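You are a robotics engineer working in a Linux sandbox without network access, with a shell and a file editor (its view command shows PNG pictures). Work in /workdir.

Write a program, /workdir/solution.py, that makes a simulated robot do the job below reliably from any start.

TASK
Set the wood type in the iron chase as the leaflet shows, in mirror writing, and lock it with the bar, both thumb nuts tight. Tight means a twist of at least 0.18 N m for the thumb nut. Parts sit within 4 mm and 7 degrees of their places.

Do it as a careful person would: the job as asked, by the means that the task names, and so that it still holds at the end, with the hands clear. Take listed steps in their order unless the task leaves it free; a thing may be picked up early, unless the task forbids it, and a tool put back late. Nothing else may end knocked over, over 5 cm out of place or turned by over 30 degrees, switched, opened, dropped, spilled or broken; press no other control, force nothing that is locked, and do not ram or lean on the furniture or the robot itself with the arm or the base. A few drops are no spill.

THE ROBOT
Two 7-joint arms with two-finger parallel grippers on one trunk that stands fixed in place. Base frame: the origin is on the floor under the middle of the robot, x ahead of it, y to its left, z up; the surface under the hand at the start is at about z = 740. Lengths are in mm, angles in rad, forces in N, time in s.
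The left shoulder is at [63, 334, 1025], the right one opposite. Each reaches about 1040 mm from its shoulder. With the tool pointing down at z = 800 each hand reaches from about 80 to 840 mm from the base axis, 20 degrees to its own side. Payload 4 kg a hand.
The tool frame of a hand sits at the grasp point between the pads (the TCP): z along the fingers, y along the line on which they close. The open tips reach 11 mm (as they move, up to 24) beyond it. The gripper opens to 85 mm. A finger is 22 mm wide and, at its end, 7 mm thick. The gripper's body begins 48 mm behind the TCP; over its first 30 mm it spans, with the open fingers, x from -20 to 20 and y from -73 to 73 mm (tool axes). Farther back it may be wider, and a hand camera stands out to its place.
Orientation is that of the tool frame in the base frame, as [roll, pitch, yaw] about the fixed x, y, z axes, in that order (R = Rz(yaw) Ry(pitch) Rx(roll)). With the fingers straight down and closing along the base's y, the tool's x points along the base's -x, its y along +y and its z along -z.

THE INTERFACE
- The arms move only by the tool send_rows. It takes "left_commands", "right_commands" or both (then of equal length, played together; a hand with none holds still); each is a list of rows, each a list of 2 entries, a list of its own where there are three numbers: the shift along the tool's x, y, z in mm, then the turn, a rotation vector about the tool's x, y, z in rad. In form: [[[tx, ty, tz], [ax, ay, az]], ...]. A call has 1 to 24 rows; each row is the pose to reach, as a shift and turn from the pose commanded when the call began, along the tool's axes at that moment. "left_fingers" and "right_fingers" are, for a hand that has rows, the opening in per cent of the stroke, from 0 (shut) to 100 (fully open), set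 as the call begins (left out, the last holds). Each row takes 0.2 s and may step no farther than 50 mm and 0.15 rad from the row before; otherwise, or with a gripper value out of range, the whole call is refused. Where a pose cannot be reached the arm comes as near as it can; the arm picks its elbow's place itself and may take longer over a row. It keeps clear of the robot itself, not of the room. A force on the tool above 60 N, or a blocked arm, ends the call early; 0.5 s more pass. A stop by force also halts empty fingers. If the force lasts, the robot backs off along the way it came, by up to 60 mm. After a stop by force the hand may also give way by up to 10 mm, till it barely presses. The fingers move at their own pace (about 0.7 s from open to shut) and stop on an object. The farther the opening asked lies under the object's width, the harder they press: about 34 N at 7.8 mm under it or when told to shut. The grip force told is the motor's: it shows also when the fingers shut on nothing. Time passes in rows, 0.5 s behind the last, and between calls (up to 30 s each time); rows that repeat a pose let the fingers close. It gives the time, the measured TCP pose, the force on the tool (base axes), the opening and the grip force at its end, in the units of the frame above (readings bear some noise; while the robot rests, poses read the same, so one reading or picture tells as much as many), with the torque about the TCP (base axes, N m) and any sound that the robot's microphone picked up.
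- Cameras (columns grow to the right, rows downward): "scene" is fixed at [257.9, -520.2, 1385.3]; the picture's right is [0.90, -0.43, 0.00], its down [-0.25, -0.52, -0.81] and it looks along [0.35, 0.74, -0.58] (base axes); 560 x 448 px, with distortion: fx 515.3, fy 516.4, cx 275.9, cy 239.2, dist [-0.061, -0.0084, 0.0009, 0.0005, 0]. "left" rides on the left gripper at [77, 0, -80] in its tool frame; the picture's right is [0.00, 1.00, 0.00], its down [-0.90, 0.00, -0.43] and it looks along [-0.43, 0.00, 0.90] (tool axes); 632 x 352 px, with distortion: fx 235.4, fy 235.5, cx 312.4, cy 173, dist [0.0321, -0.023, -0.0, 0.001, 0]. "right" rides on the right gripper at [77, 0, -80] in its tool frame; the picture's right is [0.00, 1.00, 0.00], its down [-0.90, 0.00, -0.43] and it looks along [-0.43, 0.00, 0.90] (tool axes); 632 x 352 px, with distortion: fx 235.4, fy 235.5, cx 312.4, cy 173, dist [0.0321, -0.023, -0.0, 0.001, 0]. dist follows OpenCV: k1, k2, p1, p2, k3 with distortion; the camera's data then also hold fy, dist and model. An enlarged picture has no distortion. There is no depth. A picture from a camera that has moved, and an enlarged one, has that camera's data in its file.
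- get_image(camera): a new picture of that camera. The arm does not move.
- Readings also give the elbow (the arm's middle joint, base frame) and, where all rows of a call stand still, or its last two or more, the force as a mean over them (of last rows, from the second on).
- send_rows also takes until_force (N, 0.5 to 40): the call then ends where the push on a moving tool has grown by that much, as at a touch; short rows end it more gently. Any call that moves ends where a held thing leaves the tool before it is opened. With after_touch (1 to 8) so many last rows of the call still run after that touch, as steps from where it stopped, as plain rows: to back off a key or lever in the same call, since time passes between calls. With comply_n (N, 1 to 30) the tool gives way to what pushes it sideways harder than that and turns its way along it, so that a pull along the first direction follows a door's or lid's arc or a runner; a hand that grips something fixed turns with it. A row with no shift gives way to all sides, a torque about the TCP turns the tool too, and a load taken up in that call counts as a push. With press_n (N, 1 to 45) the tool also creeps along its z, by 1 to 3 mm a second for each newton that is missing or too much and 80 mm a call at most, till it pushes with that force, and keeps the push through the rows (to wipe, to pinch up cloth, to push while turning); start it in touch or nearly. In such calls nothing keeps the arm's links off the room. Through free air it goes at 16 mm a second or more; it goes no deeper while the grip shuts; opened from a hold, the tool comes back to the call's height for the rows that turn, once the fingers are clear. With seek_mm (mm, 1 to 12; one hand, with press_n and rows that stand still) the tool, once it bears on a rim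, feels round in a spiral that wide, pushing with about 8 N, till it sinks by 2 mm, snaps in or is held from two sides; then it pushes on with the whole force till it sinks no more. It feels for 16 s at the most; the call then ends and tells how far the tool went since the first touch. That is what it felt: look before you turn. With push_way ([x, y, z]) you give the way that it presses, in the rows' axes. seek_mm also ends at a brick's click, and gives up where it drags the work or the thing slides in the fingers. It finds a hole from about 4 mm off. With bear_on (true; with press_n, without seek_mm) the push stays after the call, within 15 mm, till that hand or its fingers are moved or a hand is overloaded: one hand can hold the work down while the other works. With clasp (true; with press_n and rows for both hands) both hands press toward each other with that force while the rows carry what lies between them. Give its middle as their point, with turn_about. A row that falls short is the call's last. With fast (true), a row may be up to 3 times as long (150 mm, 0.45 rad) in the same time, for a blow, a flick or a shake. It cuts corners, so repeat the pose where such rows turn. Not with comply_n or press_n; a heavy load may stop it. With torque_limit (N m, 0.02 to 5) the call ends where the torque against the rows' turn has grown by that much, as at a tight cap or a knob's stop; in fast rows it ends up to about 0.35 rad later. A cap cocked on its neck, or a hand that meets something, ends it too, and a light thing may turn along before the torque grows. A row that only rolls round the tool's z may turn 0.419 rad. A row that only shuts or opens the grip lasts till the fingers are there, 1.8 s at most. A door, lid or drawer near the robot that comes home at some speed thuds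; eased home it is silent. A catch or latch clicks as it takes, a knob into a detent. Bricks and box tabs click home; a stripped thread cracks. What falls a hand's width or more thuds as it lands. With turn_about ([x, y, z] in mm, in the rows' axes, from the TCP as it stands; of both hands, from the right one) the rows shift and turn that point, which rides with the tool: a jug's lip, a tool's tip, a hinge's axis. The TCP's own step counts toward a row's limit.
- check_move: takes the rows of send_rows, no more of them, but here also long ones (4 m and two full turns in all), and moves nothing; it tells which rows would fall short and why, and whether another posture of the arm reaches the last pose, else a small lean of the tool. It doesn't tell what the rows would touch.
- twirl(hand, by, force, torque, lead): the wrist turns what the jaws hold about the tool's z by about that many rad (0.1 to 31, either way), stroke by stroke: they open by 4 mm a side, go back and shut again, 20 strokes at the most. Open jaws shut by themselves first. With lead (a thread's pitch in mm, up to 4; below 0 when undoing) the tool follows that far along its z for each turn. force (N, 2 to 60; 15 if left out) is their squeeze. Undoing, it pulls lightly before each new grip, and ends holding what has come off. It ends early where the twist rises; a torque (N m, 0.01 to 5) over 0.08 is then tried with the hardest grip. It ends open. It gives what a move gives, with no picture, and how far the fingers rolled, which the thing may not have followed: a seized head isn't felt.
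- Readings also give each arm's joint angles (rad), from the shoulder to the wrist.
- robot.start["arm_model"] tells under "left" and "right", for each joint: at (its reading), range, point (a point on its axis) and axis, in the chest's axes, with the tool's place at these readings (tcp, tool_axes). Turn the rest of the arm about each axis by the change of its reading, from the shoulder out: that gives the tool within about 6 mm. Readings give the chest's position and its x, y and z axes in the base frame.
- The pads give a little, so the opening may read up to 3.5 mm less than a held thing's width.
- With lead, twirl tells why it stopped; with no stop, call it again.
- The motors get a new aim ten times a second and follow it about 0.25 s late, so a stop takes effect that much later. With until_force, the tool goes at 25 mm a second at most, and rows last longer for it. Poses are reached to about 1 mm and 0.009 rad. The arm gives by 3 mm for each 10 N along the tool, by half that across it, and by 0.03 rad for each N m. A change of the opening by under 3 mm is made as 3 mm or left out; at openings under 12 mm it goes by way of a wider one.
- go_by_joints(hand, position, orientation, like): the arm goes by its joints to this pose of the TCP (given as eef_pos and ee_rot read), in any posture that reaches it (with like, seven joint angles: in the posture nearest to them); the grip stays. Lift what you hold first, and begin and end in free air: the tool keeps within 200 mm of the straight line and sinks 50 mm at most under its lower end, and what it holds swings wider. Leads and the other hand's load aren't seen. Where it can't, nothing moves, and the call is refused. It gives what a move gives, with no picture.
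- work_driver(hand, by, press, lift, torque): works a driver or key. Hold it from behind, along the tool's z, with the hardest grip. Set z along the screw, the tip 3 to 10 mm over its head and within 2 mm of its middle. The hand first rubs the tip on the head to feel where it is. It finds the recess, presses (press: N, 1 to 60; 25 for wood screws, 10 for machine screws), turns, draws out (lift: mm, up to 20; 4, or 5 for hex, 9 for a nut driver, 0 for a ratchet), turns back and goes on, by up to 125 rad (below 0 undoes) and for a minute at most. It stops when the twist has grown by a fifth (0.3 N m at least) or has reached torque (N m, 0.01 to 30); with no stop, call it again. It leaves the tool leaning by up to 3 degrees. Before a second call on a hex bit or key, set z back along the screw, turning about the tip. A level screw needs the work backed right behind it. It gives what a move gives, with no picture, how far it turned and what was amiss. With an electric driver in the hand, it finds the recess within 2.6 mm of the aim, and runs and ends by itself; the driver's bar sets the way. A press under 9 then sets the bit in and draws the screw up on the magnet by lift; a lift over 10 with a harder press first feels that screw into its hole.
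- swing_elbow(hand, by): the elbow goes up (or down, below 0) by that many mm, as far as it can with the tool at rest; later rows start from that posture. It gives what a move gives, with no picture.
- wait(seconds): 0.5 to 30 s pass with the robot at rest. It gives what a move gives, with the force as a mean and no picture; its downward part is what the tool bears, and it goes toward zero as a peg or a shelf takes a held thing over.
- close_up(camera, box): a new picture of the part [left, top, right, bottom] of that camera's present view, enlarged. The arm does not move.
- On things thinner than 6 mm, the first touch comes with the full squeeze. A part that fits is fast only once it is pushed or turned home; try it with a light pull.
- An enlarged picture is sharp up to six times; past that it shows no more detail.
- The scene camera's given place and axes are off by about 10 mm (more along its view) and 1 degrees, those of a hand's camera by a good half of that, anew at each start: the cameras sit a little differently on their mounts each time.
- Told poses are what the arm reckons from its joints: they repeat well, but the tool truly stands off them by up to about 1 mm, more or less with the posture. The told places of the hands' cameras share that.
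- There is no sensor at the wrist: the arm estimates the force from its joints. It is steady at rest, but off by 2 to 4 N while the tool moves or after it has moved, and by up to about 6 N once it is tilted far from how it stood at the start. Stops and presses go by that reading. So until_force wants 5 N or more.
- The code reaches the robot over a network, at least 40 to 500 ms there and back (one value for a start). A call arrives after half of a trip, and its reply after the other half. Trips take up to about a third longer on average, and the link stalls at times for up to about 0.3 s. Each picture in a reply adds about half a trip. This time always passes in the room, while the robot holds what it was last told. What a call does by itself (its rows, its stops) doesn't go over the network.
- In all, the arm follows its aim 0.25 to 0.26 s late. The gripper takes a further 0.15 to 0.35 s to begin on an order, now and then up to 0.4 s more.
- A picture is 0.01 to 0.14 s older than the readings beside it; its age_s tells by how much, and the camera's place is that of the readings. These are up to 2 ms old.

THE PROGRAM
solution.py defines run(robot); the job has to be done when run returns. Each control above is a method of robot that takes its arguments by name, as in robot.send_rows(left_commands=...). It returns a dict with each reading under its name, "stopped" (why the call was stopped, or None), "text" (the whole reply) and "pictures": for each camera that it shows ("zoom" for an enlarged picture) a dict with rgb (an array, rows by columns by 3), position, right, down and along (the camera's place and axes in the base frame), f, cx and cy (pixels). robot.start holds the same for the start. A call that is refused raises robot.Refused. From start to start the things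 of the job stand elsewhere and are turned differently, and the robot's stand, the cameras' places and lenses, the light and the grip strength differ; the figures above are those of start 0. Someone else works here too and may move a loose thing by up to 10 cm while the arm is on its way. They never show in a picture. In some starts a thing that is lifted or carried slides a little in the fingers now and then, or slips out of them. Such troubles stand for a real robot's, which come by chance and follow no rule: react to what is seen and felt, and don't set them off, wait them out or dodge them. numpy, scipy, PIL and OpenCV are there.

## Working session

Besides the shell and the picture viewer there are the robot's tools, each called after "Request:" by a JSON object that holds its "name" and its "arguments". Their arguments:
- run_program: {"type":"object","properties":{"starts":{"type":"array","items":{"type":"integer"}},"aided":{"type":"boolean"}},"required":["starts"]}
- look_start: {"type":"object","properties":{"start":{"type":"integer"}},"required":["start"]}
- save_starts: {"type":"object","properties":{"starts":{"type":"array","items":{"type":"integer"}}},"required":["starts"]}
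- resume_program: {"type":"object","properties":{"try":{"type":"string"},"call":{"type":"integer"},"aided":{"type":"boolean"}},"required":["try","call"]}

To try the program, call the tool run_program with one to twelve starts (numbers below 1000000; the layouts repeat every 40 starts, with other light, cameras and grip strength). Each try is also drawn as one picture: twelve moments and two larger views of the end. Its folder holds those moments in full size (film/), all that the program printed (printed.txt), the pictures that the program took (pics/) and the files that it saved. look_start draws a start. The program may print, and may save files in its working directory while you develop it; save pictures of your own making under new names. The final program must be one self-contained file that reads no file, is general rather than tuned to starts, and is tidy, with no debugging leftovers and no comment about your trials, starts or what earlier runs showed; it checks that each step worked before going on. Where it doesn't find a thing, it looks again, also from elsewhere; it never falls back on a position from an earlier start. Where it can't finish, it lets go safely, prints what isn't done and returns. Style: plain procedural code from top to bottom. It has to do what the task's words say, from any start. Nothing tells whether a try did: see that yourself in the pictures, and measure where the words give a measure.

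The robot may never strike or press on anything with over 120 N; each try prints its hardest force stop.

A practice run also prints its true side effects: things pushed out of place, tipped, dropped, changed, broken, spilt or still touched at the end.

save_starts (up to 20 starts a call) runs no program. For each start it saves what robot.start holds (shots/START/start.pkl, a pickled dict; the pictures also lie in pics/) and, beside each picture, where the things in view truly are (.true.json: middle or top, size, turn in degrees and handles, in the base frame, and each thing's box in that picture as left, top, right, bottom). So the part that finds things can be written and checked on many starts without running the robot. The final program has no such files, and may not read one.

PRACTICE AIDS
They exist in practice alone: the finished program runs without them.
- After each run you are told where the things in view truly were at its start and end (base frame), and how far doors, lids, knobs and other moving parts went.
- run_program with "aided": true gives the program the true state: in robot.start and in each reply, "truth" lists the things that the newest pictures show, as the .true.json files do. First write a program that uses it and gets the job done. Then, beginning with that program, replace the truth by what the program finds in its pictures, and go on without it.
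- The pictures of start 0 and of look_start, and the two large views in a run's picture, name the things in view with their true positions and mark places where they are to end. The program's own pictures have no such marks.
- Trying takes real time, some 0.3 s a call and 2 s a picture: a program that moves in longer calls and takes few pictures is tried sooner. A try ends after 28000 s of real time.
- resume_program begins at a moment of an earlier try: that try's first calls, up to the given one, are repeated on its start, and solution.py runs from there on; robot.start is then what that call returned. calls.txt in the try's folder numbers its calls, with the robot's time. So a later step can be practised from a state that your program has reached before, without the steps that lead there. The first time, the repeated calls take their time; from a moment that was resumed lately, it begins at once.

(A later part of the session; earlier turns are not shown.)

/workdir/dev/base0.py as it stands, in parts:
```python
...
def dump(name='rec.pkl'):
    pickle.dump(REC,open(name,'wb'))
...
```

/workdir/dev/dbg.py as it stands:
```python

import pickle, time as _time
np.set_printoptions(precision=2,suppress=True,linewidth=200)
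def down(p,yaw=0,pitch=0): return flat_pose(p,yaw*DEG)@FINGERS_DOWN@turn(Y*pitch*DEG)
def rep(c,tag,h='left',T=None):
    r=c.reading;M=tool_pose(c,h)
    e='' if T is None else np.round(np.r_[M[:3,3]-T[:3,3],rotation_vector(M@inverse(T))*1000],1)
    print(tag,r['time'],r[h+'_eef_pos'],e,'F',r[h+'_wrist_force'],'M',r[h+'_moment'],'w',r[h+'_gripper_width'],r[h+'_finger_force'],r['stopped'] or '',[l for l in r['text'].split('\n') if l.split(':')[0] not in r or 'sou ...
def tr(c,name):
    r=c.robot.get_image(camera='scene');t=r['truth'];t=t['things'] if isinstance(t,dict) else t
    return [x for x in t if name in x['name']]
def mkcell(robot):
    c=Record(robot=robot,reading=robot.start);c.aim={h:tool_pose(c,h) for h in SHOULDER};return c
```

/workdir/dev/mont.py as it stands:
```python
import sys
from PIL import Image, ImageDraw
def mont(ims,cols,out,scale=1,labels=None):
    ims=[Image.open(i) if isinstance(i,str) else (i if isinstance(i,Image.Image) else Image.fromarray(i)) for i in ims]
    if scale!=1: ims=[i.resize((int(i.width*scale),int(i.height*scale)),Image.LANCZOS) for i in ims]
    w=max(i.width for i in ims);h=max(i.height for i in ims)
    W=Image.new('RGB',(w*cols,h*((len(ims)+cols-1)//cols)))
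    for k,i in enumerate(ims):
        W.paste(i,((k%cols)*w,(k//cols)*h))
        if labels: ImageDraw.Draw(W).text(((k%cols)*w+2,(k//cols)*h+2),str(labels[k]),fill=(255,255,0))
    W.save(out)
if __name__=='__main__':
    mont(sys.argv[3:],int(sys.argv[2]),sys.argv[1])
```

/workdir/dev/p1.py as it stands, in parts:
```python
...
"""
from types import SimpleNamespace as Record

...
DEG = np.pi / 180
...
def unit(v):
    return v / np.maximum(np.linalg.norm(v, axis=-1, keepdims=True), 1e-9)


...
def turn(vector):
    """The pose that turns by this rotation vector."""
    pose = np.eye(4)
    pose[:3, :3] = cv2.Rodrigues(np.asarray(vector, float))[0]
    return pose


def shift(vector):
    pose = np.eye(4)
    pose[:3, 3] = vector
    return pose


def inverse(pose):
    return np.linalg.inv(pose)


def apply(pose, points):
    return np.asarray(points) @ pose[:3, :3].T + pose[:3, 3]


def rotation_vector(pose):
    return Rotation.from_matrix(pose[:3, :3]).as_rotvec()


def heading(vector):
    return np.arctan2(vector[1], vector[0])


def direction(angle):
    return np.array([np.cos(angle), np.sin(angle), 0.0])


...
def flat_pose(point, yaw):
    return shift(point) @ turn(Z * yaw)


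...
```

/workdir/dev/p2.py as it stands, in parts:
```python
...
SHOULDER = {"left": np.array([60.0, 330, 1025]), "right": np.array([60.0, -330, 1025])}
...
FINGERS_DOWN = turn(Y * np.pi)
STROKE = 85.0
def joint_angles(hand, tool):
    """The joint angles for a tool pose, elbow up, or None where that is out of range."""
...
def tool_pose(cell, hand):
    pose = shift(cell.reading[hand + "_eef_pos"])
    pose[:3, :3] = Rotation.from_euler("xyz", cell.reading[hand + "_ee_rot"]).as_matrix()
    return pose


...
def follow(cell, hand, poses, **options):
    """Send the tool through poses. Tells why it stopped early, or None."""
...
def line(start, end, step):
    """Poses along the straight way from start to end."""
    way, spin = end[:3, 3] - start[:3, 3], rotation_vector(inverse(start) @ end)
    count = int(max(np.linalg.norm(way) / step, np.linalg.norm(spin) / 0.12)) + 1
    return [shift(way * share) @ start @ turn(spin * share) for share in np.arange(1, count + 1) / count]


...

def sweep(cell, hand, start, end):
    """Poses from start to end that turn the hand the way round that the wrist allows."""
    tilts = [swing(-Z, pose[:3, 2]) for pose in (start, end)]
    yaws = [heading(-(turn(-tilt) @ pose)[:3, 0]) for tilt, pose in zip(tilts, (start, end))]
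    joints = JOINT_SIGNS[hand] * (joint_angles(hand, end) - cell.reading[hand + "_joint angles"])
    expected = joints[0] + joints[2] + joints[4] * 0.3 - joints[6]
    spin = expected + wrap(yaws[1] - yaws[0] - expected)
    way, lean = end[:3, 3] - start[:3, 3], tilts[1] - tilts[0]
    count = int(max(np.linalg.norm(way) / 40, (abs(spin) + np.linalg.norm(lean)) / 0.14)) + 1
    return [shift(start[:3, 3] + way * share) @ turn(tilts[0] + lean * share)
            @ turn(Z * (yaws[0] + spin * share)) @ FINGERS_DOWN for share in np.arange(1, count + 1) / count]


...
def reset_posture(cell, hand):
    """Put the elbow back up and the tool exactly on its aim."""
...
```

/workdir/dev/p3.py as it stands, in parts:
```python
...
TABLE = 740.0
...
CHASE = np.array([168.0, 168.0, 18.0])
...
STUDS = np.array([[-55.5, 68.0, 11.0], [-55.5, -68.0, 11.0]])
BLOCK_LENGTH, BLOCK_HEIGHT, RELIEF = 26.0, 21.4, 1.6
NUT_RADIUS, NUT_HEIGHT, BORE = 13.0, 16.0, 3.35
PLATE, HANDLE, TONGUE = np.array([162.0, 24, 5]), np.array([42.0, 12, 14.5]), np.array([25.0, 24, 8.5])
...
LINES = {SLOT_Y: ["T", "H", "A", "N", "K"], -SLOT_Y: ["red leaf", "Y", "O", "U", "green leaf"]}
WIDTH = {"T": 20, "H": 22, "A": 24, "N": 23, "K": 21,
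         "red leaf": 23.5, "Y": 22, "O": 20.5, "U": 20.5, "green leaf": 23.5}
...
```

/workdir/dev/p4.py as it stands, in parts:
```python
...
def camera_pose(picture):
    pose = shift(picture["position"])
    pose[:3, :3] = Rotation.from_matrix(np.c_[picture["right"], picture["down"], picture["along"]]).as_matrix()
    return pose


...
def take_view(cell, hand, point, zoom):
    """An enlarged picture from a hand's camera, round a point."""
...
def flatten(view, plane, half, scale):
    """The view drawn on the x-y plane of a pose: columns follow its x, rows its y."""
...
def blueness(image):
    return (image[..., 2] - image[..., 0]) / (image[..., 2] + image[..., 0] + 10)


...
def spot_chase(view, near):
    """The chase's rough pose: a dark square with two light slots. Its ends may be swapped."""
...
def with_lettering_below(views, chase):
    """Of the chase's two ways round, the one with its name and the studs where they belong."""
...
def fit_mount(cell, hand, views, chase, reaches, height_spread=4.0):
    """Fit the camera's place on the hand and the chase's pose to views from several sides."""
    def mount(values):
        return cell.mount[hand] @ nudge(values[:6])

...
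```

View /workdir/pics/m.png

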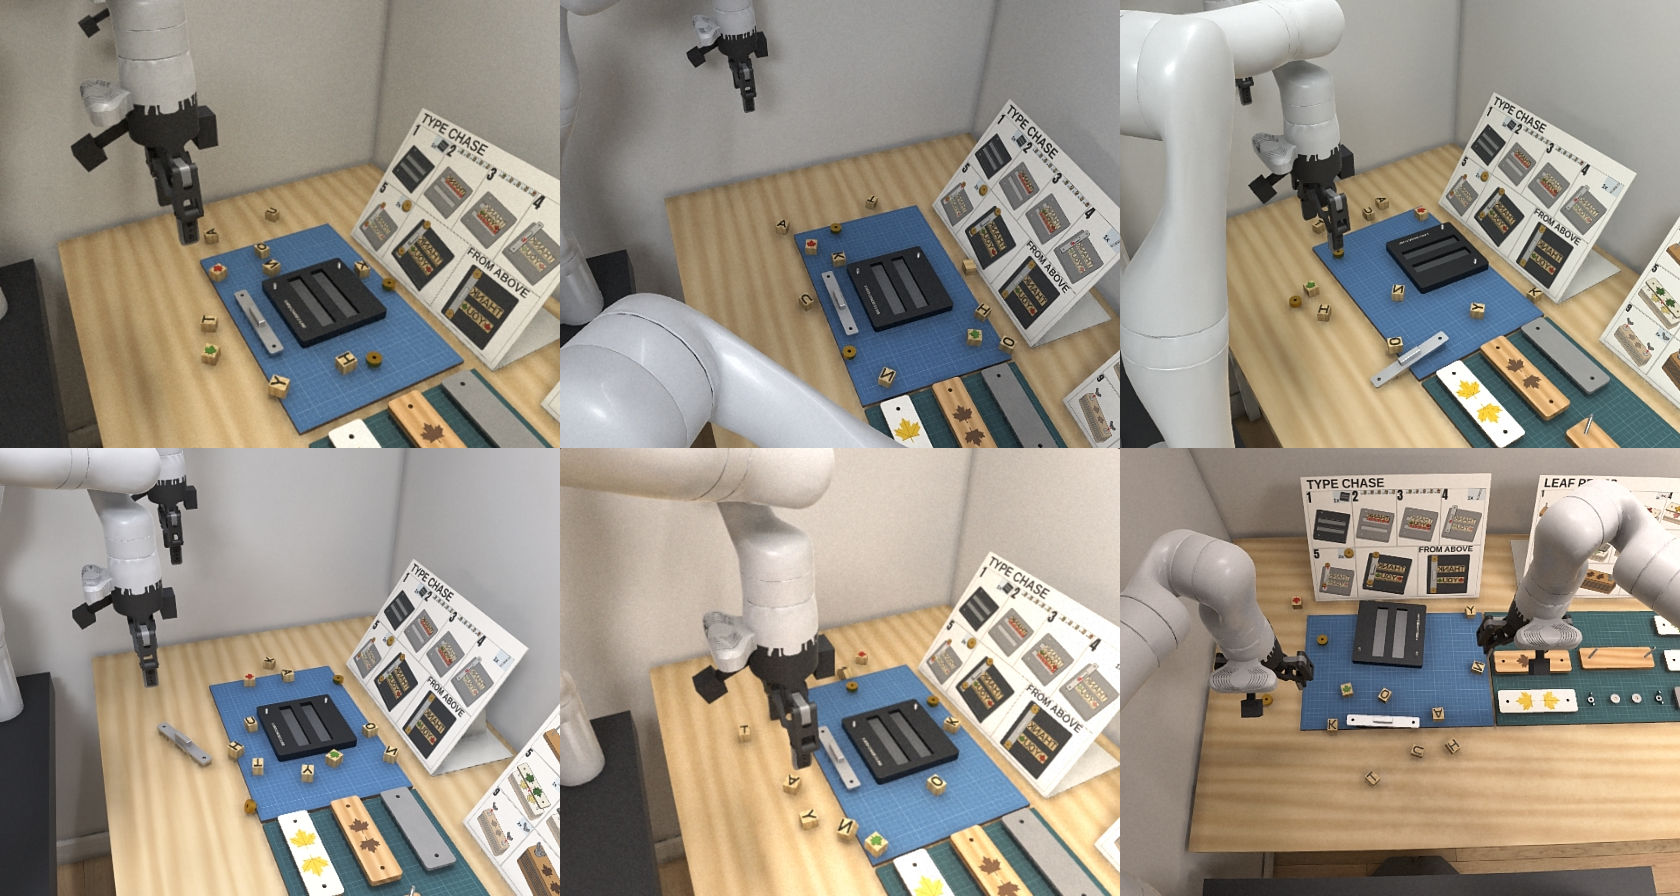

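```bash
cd /workdir; cat > dev/p5.py <<'E'


# ---------------------------------------------------------------- room to move

TRAVEL_HEIGHT = 850.0
LEAFLET_LEAN, LEAFLET_SIZE = 32 * DEG, np.array([200.0, 420, 315])


def gripper_points(width):
    """Points on the outside of the gripper, in the tool's frame."""
    tip, inner = finger_tip(width), width / 2
    fingers = [([-11, inner, tip - 37], [11, inner + 7, tip], 5.5),
               ([-7, inner + 7, tip - 37], [7, inner + 13, tip - 6], 8),
               ([-14, inner, tip - 55], [14, inner + 30, tip - 37], 15)]
    body = [([-20, -72, -85], [20, 72, -46], 25), ([-53, -17, -122], [-30, 17, -85], 25),
            ([66, -13, -116], [100, 13, -83], 34), ([35, -45, -165], [80, 45, -135], 45),
            ([-42, -42, -250], [42, 42, -100], 45)]
    points = np.vstack([lattice(*part) for part in fingers])
    return np.vstack([points, points * [1, -1, 1]] + [lattice(*part) for part in body])


def finger_tip(width):
    """How far the tips reach beyond the TCP; they swing on an arc."""
    return np.sqrt(57.15 ** 2 - (width / 2 - 6.2) ** 2) - 33.5


def gaps(points, boxes):
    """The least distance from each set of points to any of the boxes; below nought inside."""
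    least = np.full(points.shape[:-2], 100.0)
    for pose, size in boxes:
        outside = abs(apply(inverse(pose), points)) - np.asarray(size) / 2
        least = np.minimum(least, outside.max(axis=-1).min(axis=-1))
    return least


def placed(part):
    return [(part.pose @ pose, size) for pose, size in SOLIDS[part.name]]


def obstacles(cell, without=None):
    return cell.fixtures + [solid for part in cell.parts if part is not without for solid in placed(part)]


def travel(cell, hand, pose, **options):
    """Bring the tool to a pose, passing above the parts. Tells why it stopped early, or None."""
    start = cell.aim[hand]
    first, last = [shift(Z * max(0, TRAVEL_HEIGHT - end[2, 3])) @ end for end in (start, pose)]
    rise = line(start, first, 25) if first[2, 3] > start[2, 3] else []
    fall = line(last, pose, 15) if last[2, 3] > pose[2, 3] else []
    stopped = follow(cell, hand, rise + sweep(cell, hand, first, last, joint_angles(hand, pose)), **options)
    if not stopped and (abs(cell.reading[hand + "_joint angles"][2]) > 0.35 or lag(cell, hand) > 3):
        reset_posture(cell, hand)
    return stopped or follow(cell, hand, fall)


def lag(cell, hand):
    """How far the tool is from its aim; a turn counts as at 100 mm out."""
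    error = inverse(cell.aim[hand]) @ tool_pose(cell, hand)
    return max(np.linalg.norm(error[:3, 3]), 100 * np.linalg.norm(rotation_vector(error)))


def park(cell, hand):
    """Put a hand out of the way, high up on its own side."""
    side = np.sign(SHOULDER[hand][1])
    travel(cell, hand, flat_pose([330, 400 * side, 1060], np.pi) @ FINGERS_DOWN)


def sighting(cell, hand, point, offset):
    """A free tool pose from which the camera shows a point from about this offset, or None."""
    outward, options = unit((point - SHOULDER[hand]) * [1, 1, 0]), []
    for back, lean, roll in product((0, 30, 60, 100, 150), np.arange(0, 37, 12) * DEG, np.arange(-150, 151, 20) * DEG):
        tool = turn(np.cross(outward, Z) * lean) @ turn(Z * (heading(-outward) + roll)) @ FINGERS_DOWN
        tool = shift(point + offset - outward * back - (tool @ cell.mount[hand])[:3, 3]) @ tool
        ray = apply(inverse(tool @ cell.mount[hand]), point)
        across, down = ray[:2] / ray[2]
        joints = joint_angles(hand, tool) if abs(across) < 0.9 and -0.53 < down < 0.02 else None
        if joints is not None:
            twist = abs(joints[6] - cell.reading[hand + "_joint angles"][6])
            options.append((back / 30 + lean + 0.5 * abs(across) + abs(down + 0.3) + 0.15 * twist, tool))
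    points, boxes = gripper_points(STROKE), obstacles(cell)
    options.sort(key=lambda option: option[0])
    return next((tool for _, tool in options if gaps(apply(tool, points), boxes) > 25), None)


def look(cell, hand, point, offset, zoom):
    """Go and take a view of a point. Gives a list, empty where the arm cannot get there."""
    tool = sighting(cell, hand, point, offset)
    if tool is None or travel(cell, hand, tool, **{hand + "_fingers": 100}):
        return []
    return [take_view(cell, hand, point, zoom)]
E
python3 - <<'E'
import re
p=open('/workdir/dev/p1.py').read()
p=p.replace("from types import","from itertools import product\nfrom types import")
open('/workdir/dev/p1.py','w').write(p)
p=open('/workdir/dev/p2.py').read()
p=p.replace("def sweep(cell, hand, start, end):","def sweep(cell, hand, start, end, end_joints):").replace("(joint_angles(hand, end) - cell.reading","(end_joints - cell.reading")
open('/workdir/dev/p2.py','w').write(p)
p=open('/workdir/dev/p3.py').read()
p+='''

def lattice(low, high, spacing):
    """Points on the faces of a box."""
    counts = np.ceil((np.array(high) - low) / spacing).astype(int) + 1
    points = np.array(list(product(*map(np.linspace, low, high, counts))))
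    return points[((points == low) | (points == high)).any(axis=1)]


# The room that the parts take, as boxes: (pose of the middle, size).
SOLIDS = {name: [(shift(Z * RELIEF / 2), (width, BLOCK_LENGTH, BLOCK_HEIGHT + RELIEF))] for name, width in WIDTH.items()}
SOLIDS["block"] = [(np.eye(4), (22, BLOCK_LENGTH, 22))]
SOLIDS["nut"] = [(turn(Z * angle), (25.2, 6.8, NUT_HEIGHT)) for angle in np.arange(0, 180, 30) * DEG]
SOLIDS["bar"] = ([(np.eye(4), PLATE), (shift(Z * (PLATE[2] + HANDLE[2]) / 2), HANDLE)]
                 + [(shift([x, 0, -(PLATE[2] + TONGUE[2]) / 2]), TONGUE) for x in LINES])
SOLIDS["chase"] = [(shift(-Z * CHASE[2] / 2), CHASE)] + [(shift(stud * [1, 1, 0.5]), (6, 6, stud[2])) for stud in STUDS]
'''
open('/workdir/dev/p3.py','w').write(p)
E
cat > dev/collect.py <<'E'
def pack(v):
    return dict(image=np.round(v.image).astype(np.uint8),focus=v.focus,centre=v.centre,tool=v.tool,camera=v.camera)
def run(robot):
    t0=_time.time()
    c=mkcell(robot);P=robot.start['pictures']
    c.told_mount={h:inverse(tool_pose(c,h))@camera_pose(P[h]) for h in SHOULDER};c.mount=dict(c.told_mount)
    c.parts=[];c.fixtures=[(shift([600,0,TABLE-50+45]),(2000,2000,100))]
    park(c,'right');h='left'
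    near=np.array([620,100,767.])
    high=look(c,h,near,np.array([-30,0,440]),1.15)
    chase=spot_chase(high[0],near)
    views=look(c,h,chase[:3,3],Z*260,1.5)
    chase,m=fit_mount(c,h,views,chase,[14,8,4,2],0.3);chase=with_lettering_below(views,chase)
    X0=chase[:3,3];az=heading(X0-SHOULDER[h])
    for a in(-65,-135,180,135,65):
        views+=look(c,h,X0,direction(az+a*DEG)*110+Z*220,1.5)
        chase,m=fit_mount(c,h,views,chase,[18,12,6,3,1.5,1],0.3)
    D=inverse(c.told_mount[h])@c.mount[h]
    print('chase',chase[:3,3],round(heading(chase[:3,0])/DEG,2),rotation_vector(chase)[:2]*1000,'match',round(m,2),len(views),'mount',D[:3,3],rotation_vector(D)/DEG)
    high[0].camera=high[0].tool@c.mount[h]
    fl=flatten(high[0],shift([620,100,749]),(330,400),2);fl=np.nan_to_num(fl)
    m=((blueness(fl)>0.15)&(fl[...,2]>1.15*fl[...,1])).astype(np.uint8);m=cv2.morphologyEx(m,cv2.MORPH_OPEN,np.ones((5,5)))
    (u,v),sz,an=cv2.minAreaRect(cv2.findNonZero(m));B=np.array([620+u*2-330,100+v*2-400,749]);print('board',B,sz,an)
    c.fixtures.append((shift([B[0]+170,B[1],740])@turn(Y*LEAFLET_LEAN)@shift([100,0,157]),(200,900,315)))
    c.fixtures[0]=(shift([600,0,TABLE-50+25]),(2000,2000,100))
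    out=dict(high=[pack(v) for v in high],cal=[pack(v) for v in views],mount=c.mount[h],told=c.told_mount[h],chase=chase,over=[],close=[],board=B)
    things={}
    for i,dx in enumerate((-160,80)):
        for dy in (-130,80,290)[::1 if i%2==0 else -1]:
            p=B+[dx,dy,0]
            for v in look(c,h,p,Z*400,1.75):out['over'].append((p,pack(v)))
            t=robot.get_image(camera=h)['truth'];t=t['things'] if isinstance(t,dict) else t
            for x in t:things[x['name']+str(x['centre'])]=x
    out['things']=list(things.values())
    rng=np.random.default_rng(0)
    for t in sorted(things.values(),key=lambda t:t['centre'][1]):
        if not any(k in t['name'] for k in('block','thumb nut','locking')):continue
        X0=np.array(t['centre'])+np.r_[rng.uniform(-7,7,2),0];az=heading(SHOULDER[h]-X0);vs=[]
        offs=[Z*200]+[direction(az+a*DEG)*120+Z*175 for a in(-70,70)]
        if t['tilt']>45 and 'block' in t['name']:offs+=[direction(t['yaw']*DEG+a*DEG)*160+Z*160 for a in(0,90,180,270)]
        for o in offs:vs+=[pack(v) for v in look(c,h,X0,o,1.8 if 'bar' in t['name'] else 3.6)]
        t2=robot.get_image(camera=h)['truth'];t2=t2['things'] if isinstance(t2,dict) else t2
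        t2=[x for x in t2 if x['name']==t['name'] and x['centre']==t['centre']]
        if not t2:print('moved?',t['name'])
        out['close'].append((t,X0,vs))
    pickle.dump(out,open('data.pkl','wb'));print('real',_time.time()-t0)
E
cat dev/p1.py dev/p2.py dev/p3.py dev/p4.py dev/p5.py dev/dbg.py dev/collect.py > solution.py; python3 -c "import solution"
```

```text
(no output)
```

Request:
{"name": "run_program", "arguments": {"starts": [8,27], "aided": true}}

```text
start 8: the program ran to its end; ended at 198 s after 157 calls; force stops 0; side effects: none; picture: runs/015_start8/film.png
truly, at the start (base frame, mm): iron chase middle [635.0, 60.0, 763.0], turned -90.0 degrees; letter t block middle [632.0, -70.0, 761.0], turned -75.0 degrees; letter h block middle [432.0, -82.0, 752.0], turned -148.0 degrees; letter a block middle [417.0, 288.0, 752.0], turned 154.0 degrees; letter n block middle [675.0, -134.0, 761.0], turned -107.0 degrees; letter k block middle [777.0, 344.0, 752.0], turned -76.0 degrees; red leaf block middle [743.0, 293.0, 757.0], turned -133.0 degrees; letter y block middle [447.0, 57.0, 751.0], turned 114.0 degrees; letter o block middle [731.0, -62.0, 761.0], turned 32.0 degrees; letter u block middle [793.0, 26.0, 752.0], turned 1.0 degrees; green leaf block middle [802.0, -37.0, 753.0], turned -109.0 degrees; locking bar middle [636.0, 288.0, 760.0], turned -38.0 degrees; thumb nut middle [766.0, 203.0, 757.0], turned 178.0 degrees; thumb nut middle [518.0, -105.0, 757.0], turned 176.0 degrees; yellow leaf blotter middle [527.0, -263.0, 763.0], turned -90.0 degrees; press lid middle [625.0, -263.0, 767.0], turned -90.0 degrees
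truly, at the end (base frame, mm): iron chase middle [635.0, 60.0, 763.0], turned -90.0 degrees; letter t block middle [632.0, -70.0, 761.0], turned -75.0 degrees; letter h block middle [432.0, -82.0, 752.0], turned -148.0 degrees; letter a block middle [417.0, 288.0, 752.0], turned 154.0 degrees; letter n block middle [675.0, -134.0, 761.0], turned -107.0 degrees; letter k block middle [777.0, 344.0, 752.0], turned -76.0 degrees; red leaf block middle [743.0, 293.0, 757.0], turned -133.0 degrees; letter y block middle [447.0, 57.0, 751.0], turned 114.0 degrees; letter o block middle [731.0, -62.0, 761.0], turned 32.0 degrees; letter u block middle [793.0, 26.0, 752.0], turned 1.0 degrees; green leaf block middle [802.0, -37.0, 753.0], turned -109.0 degrees; locking bar middle [636.0, 288.0, 760.0], turned -38.0 degrees; thumb nut middle [766.0, 203.0, 757.0], turned 178.0 degrees; thumb nut middle [518.0, -105.0, 757.0], turned 176.0 degrees; blue project board middle [625.0, 60.0, 744.0], turned -90.0 degrees; type leaflet middle [914.0, 60.0, 873.0], turned -90.0 degrees
chase [634.38  60.24 767.03] -89.96 [-3.64 -2.11] match 0.77 6 mount [-0.99 -4.86 12.64] [ 0.34  0.37 -0.18]
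board [624.  44. 749.] (201.99996948242188, 147.99996948242188) 90.0
real 85.13595271110535

start 27: the program ran to its end; ended at 159 s after 144 calls; force stops 0; side effects: none; picture: runs/015_start27/film.png
truly, at the start (base frame, mm): iron chase middle [635.0, 60.0, 763.0], turned -90.0 degrees; letter t block middle [682.0, 351.0, 752.0], turned 58.0 degrees; letter h block middle [584.0, -62.0, 761.0], turned -31.0 degrees; letter a block middle [562.0, 320.0, 752.0], turned -170.0 degrees; letter n block middle [443.0, -60.0, 752.0], turned -83.0 degrees; letter k block middle [762.0, 351.0, 752.0], turned 25.0 degrees; red leaf block middle [784.0, 248.0, 757.0], turned -133.0 degrees; letter y block middle [654.0, -64.0, 761.0], turned 178.0 degrees; letter o block middle [744.0, -90.0, 761.0], turned 115.0 degrees; letter u block middle [653.0, 198.0, 761.0], turned 121.0 degrees; green leaf block middle [421.0, 181.0, 752.0], turned 161.0 degrees; locking bar middle [390.0, 56.0, 754.0], turned -51.0 degrees; thumb nut middle [597.0, 229.0, 757.0], turned 71.0 degrees; thumb nut middle [784.0, 9.0, 751.0], turned 151.0 degrees; yellow leaf blotter middle [527.0, -263.0, 763.0], turned -90.0 degrees; press lid middle [625.0, -263.0, 767.0], turned -90.0 degrees
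truly, at the end (base frame, mm): iron chase middle [635.0, 60.0, 763.0], turned -90.0 degrees; letter t block middle [682.0, 351.0, 752.0], turned 58.0 degrees; letter a block middle [562.0, 320.0, 752.0], turned -170.0 degrees; letter n block middle [443.0, -60.0, 752.0], turned -83.0 degrees; letter k block middle [762.0, 351.0, 752.0], turned 25.0 degrees; red leaf block middle [784.0, 248.0, 757.0], turned -133.0 degrees; letter y block middle [654.0, -64.0, 761.0], turned 178.0 degrees; letter o block middle [744.0, -90.0, 761.0], turned 115.0 degrees; letter u block middle [653.0, 198.0, 761.0], turned 121.0 degrees; green leaf block middle [421.0, 181.0, 752.0], turned 161.0 degrees; locking bar middle [390.0, 56.0, 754.0], turned -51.0 degrees; thumb nut middle [597.0, 229.0, 757.0], turned 71.0 degrees; thumb nut middle [784.0, 9.0, 751.0], turned 151.0 degrees; blue project board middle [625.0, 60.0, 744.0], turned -90.0 degrees; type leaflet middle [917.0, 31.0, 873.0], turned -89.0 degrees; wing nut middle [530.0, -392.0, 758.0], turned 0.0 degrees
chase [635.55  59.59 767.  ] -89.94 [-3.2  -1.99] match 0.73 6 mount [-1.01  4.75  5.66] [-0.   -0.54 -0.5 ]
board [626.  40. 749.] (147.99996948242188, 199.99996948242188) 0.0
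real 71.6654884815216
```

```bash
cd /workdir; cat > dev/look.py <<'E'
import pickle,sys,numpy as np
sys.path.insert(0,'dev')
from mont import mont
d=pickle.load(open(sys.argv[1],'rb'))
mont([v['image'] for v in d['high']]+[v['image'] for p,v in d['over']]+[v['image'] for v in d['cal'][:2]],3,'pics/over.png',0.8)
ims=[];lab=[]
for t,p,vs in d['close']:
    if t['tilt']>3 or 'nut' in t['name']:
      for v in vs: ims.append(v['image']);lab.append(t['name'])
mont(ims,6,'pics/close.png',0.45,lab)
E
python3 dev/look.py runs/015_start8/data.pkl
```

```text
(no output)
```

View /workdir/pics/over.png

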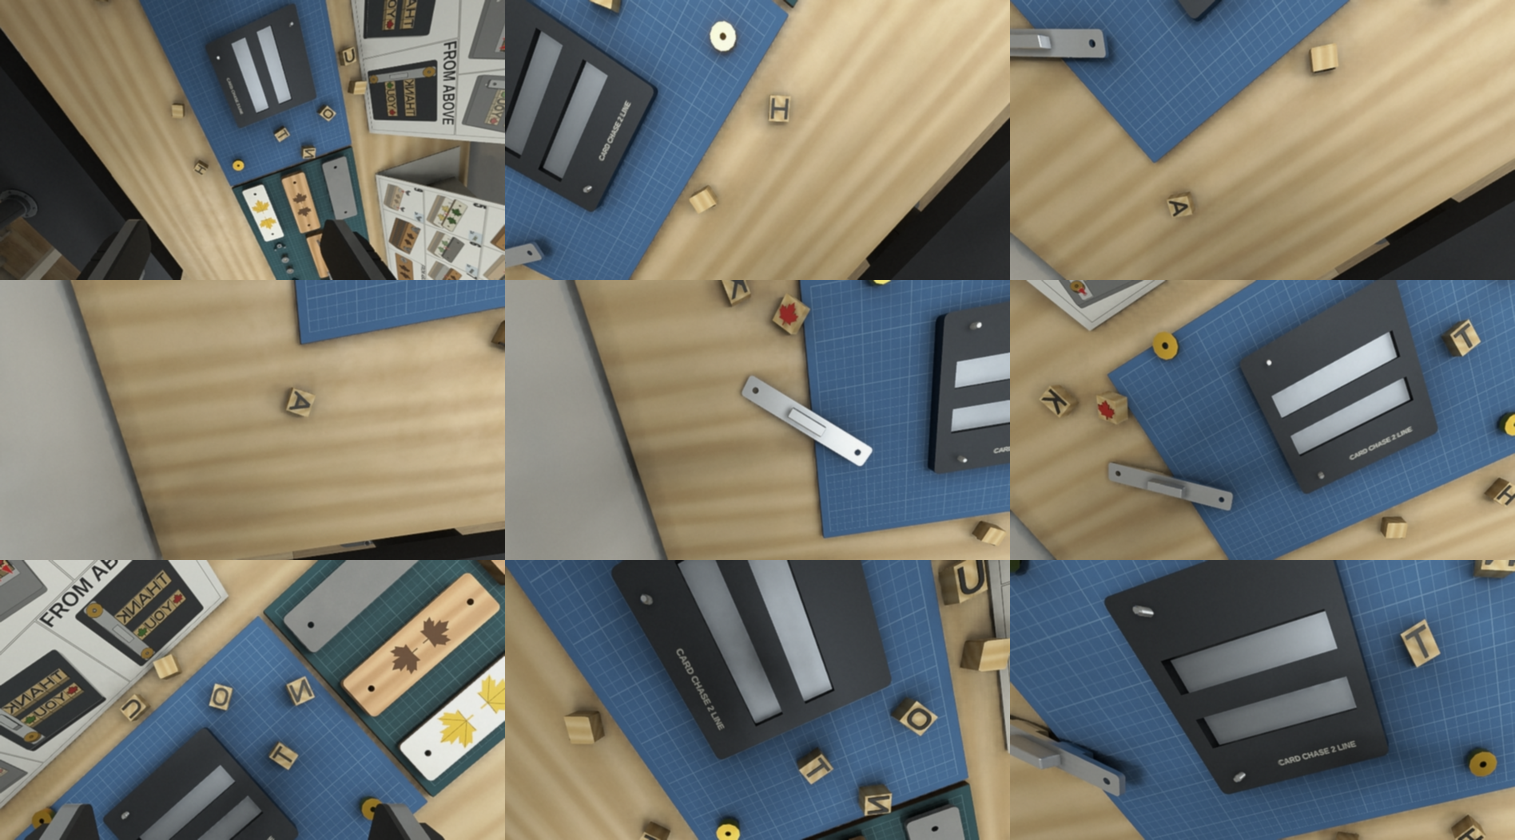

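View /workdir/pics/close.png

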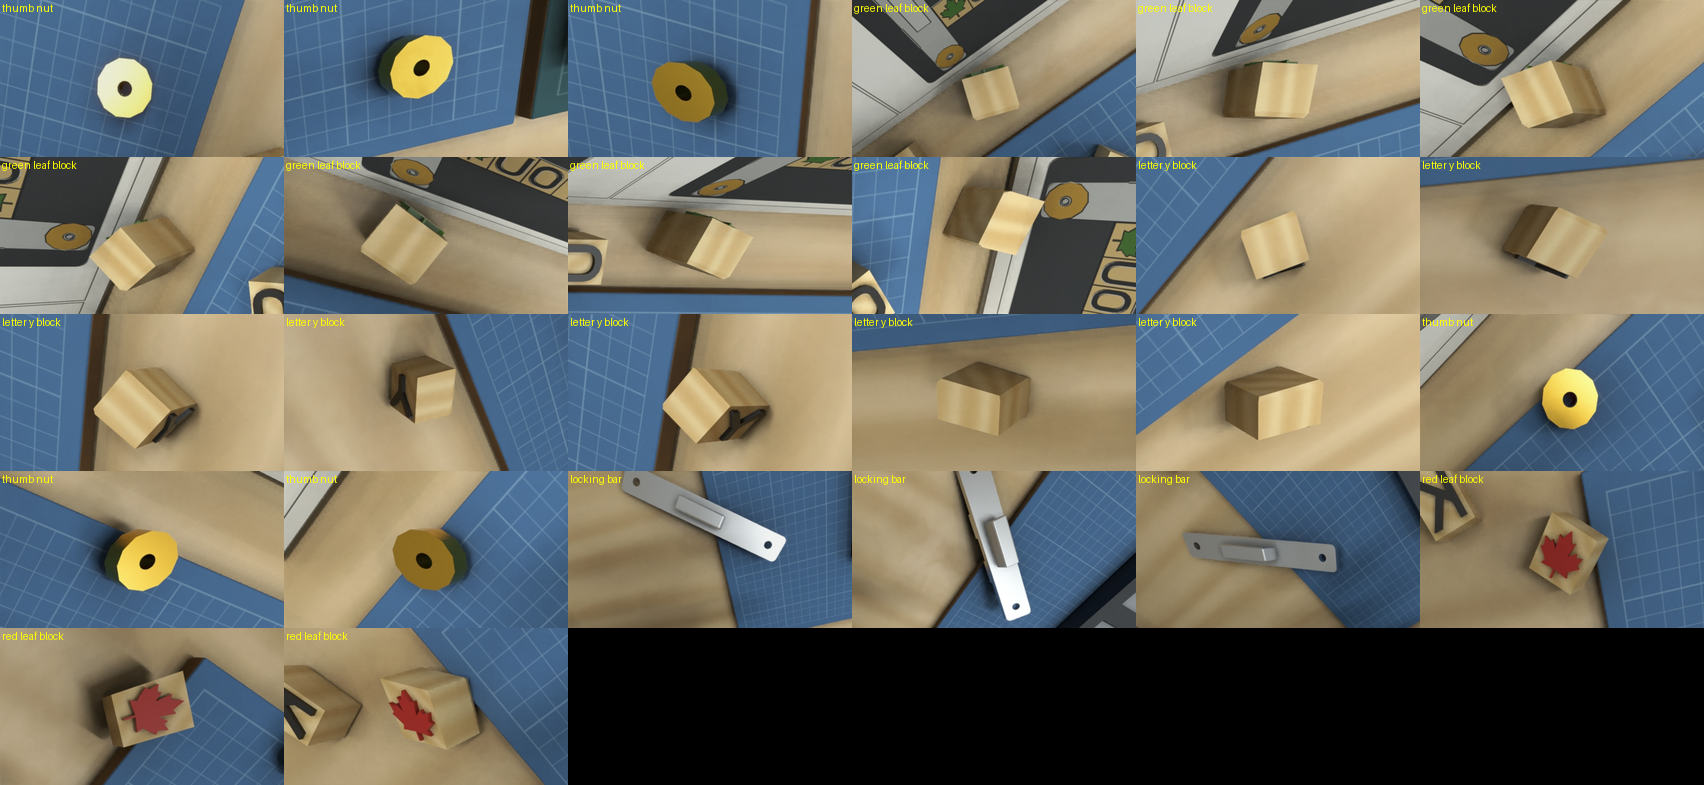

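```bash
cd /workdir; python3 - <<'E'
p=open('dev/collect.py').read()
a=p.index("    near=np.array([620,100,767.])");b=p.index("    views=look(c,h,chase")
p=p[:a]+'''    over=[];things={}
    for i,x in enumerate((390,590,770)):
        for y in (380,130,-120)[::1 if i%2==0 else -1]:
            over+=look(c,h,np.array([x,y,750.]),Z*400,1.6)
            t=robot.get_image(camera=h)['truth'];t=t['things'] if isinstance(t,dict) else t
            for q in t:things[q['name']+str(q['centre'])]=q
    near=np.array([620,100,767.]);chase=spot_chase(over[4],near)
    if chase is None:
        t=[t for t in things.values() if 'chase' in t['name']][0];chase=flat_pose(np.r_[t['centre'][:2],767],t['yaw']*DEG);print('no chase')
    L=[t for t in things.values() if 'type leaflet' in t['name']];print(L)
    if L:c.fixtures.append((shift([L[0]['centre'][0]-100,0,740])@turn(Y*LEAFLET_LEAN)@shift([100,0,157]),(200,1200,315)))
'''+p[b:]
a=p.index("    high[0].camera");b=p.index("    out['things']")
p=p[:a]+'''    for v in over:v.camera=v.tool@c.mount[h]
    c.fixtures[0]=(shift([600,0,TABLE-50+25]),(2000,2000,100))
    out=dict(cal=[pack(v) for v in views],mount=c.mount[h],told=c.told_mount[h],chase=chase,over=[(None,pack(v)) for v in over],close=[])
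'''+p[b:]
p=p.replace("""        t2=robot.get_image(camera=h)['truth'];t2=t2['things'] if isinstance(t2,dict) else t2
        t2=[x for x in t2 if x['name']==t['name'] and x['centre']==t['centre']]
        if not t2:print('moved?',t['name'])
""","").replace("print(L)","print([(t['centre'],t['yaw']) for t in L])")
open('dev/collect.py','w').write(p)
E
cat dev/p1.py dev/p2.py dev/p3.py dev/p4.py dev/p5.py dev/dbg.py dev/collect.py > solution.py; python3 -c "import solution"
```

```text
(no output)
```

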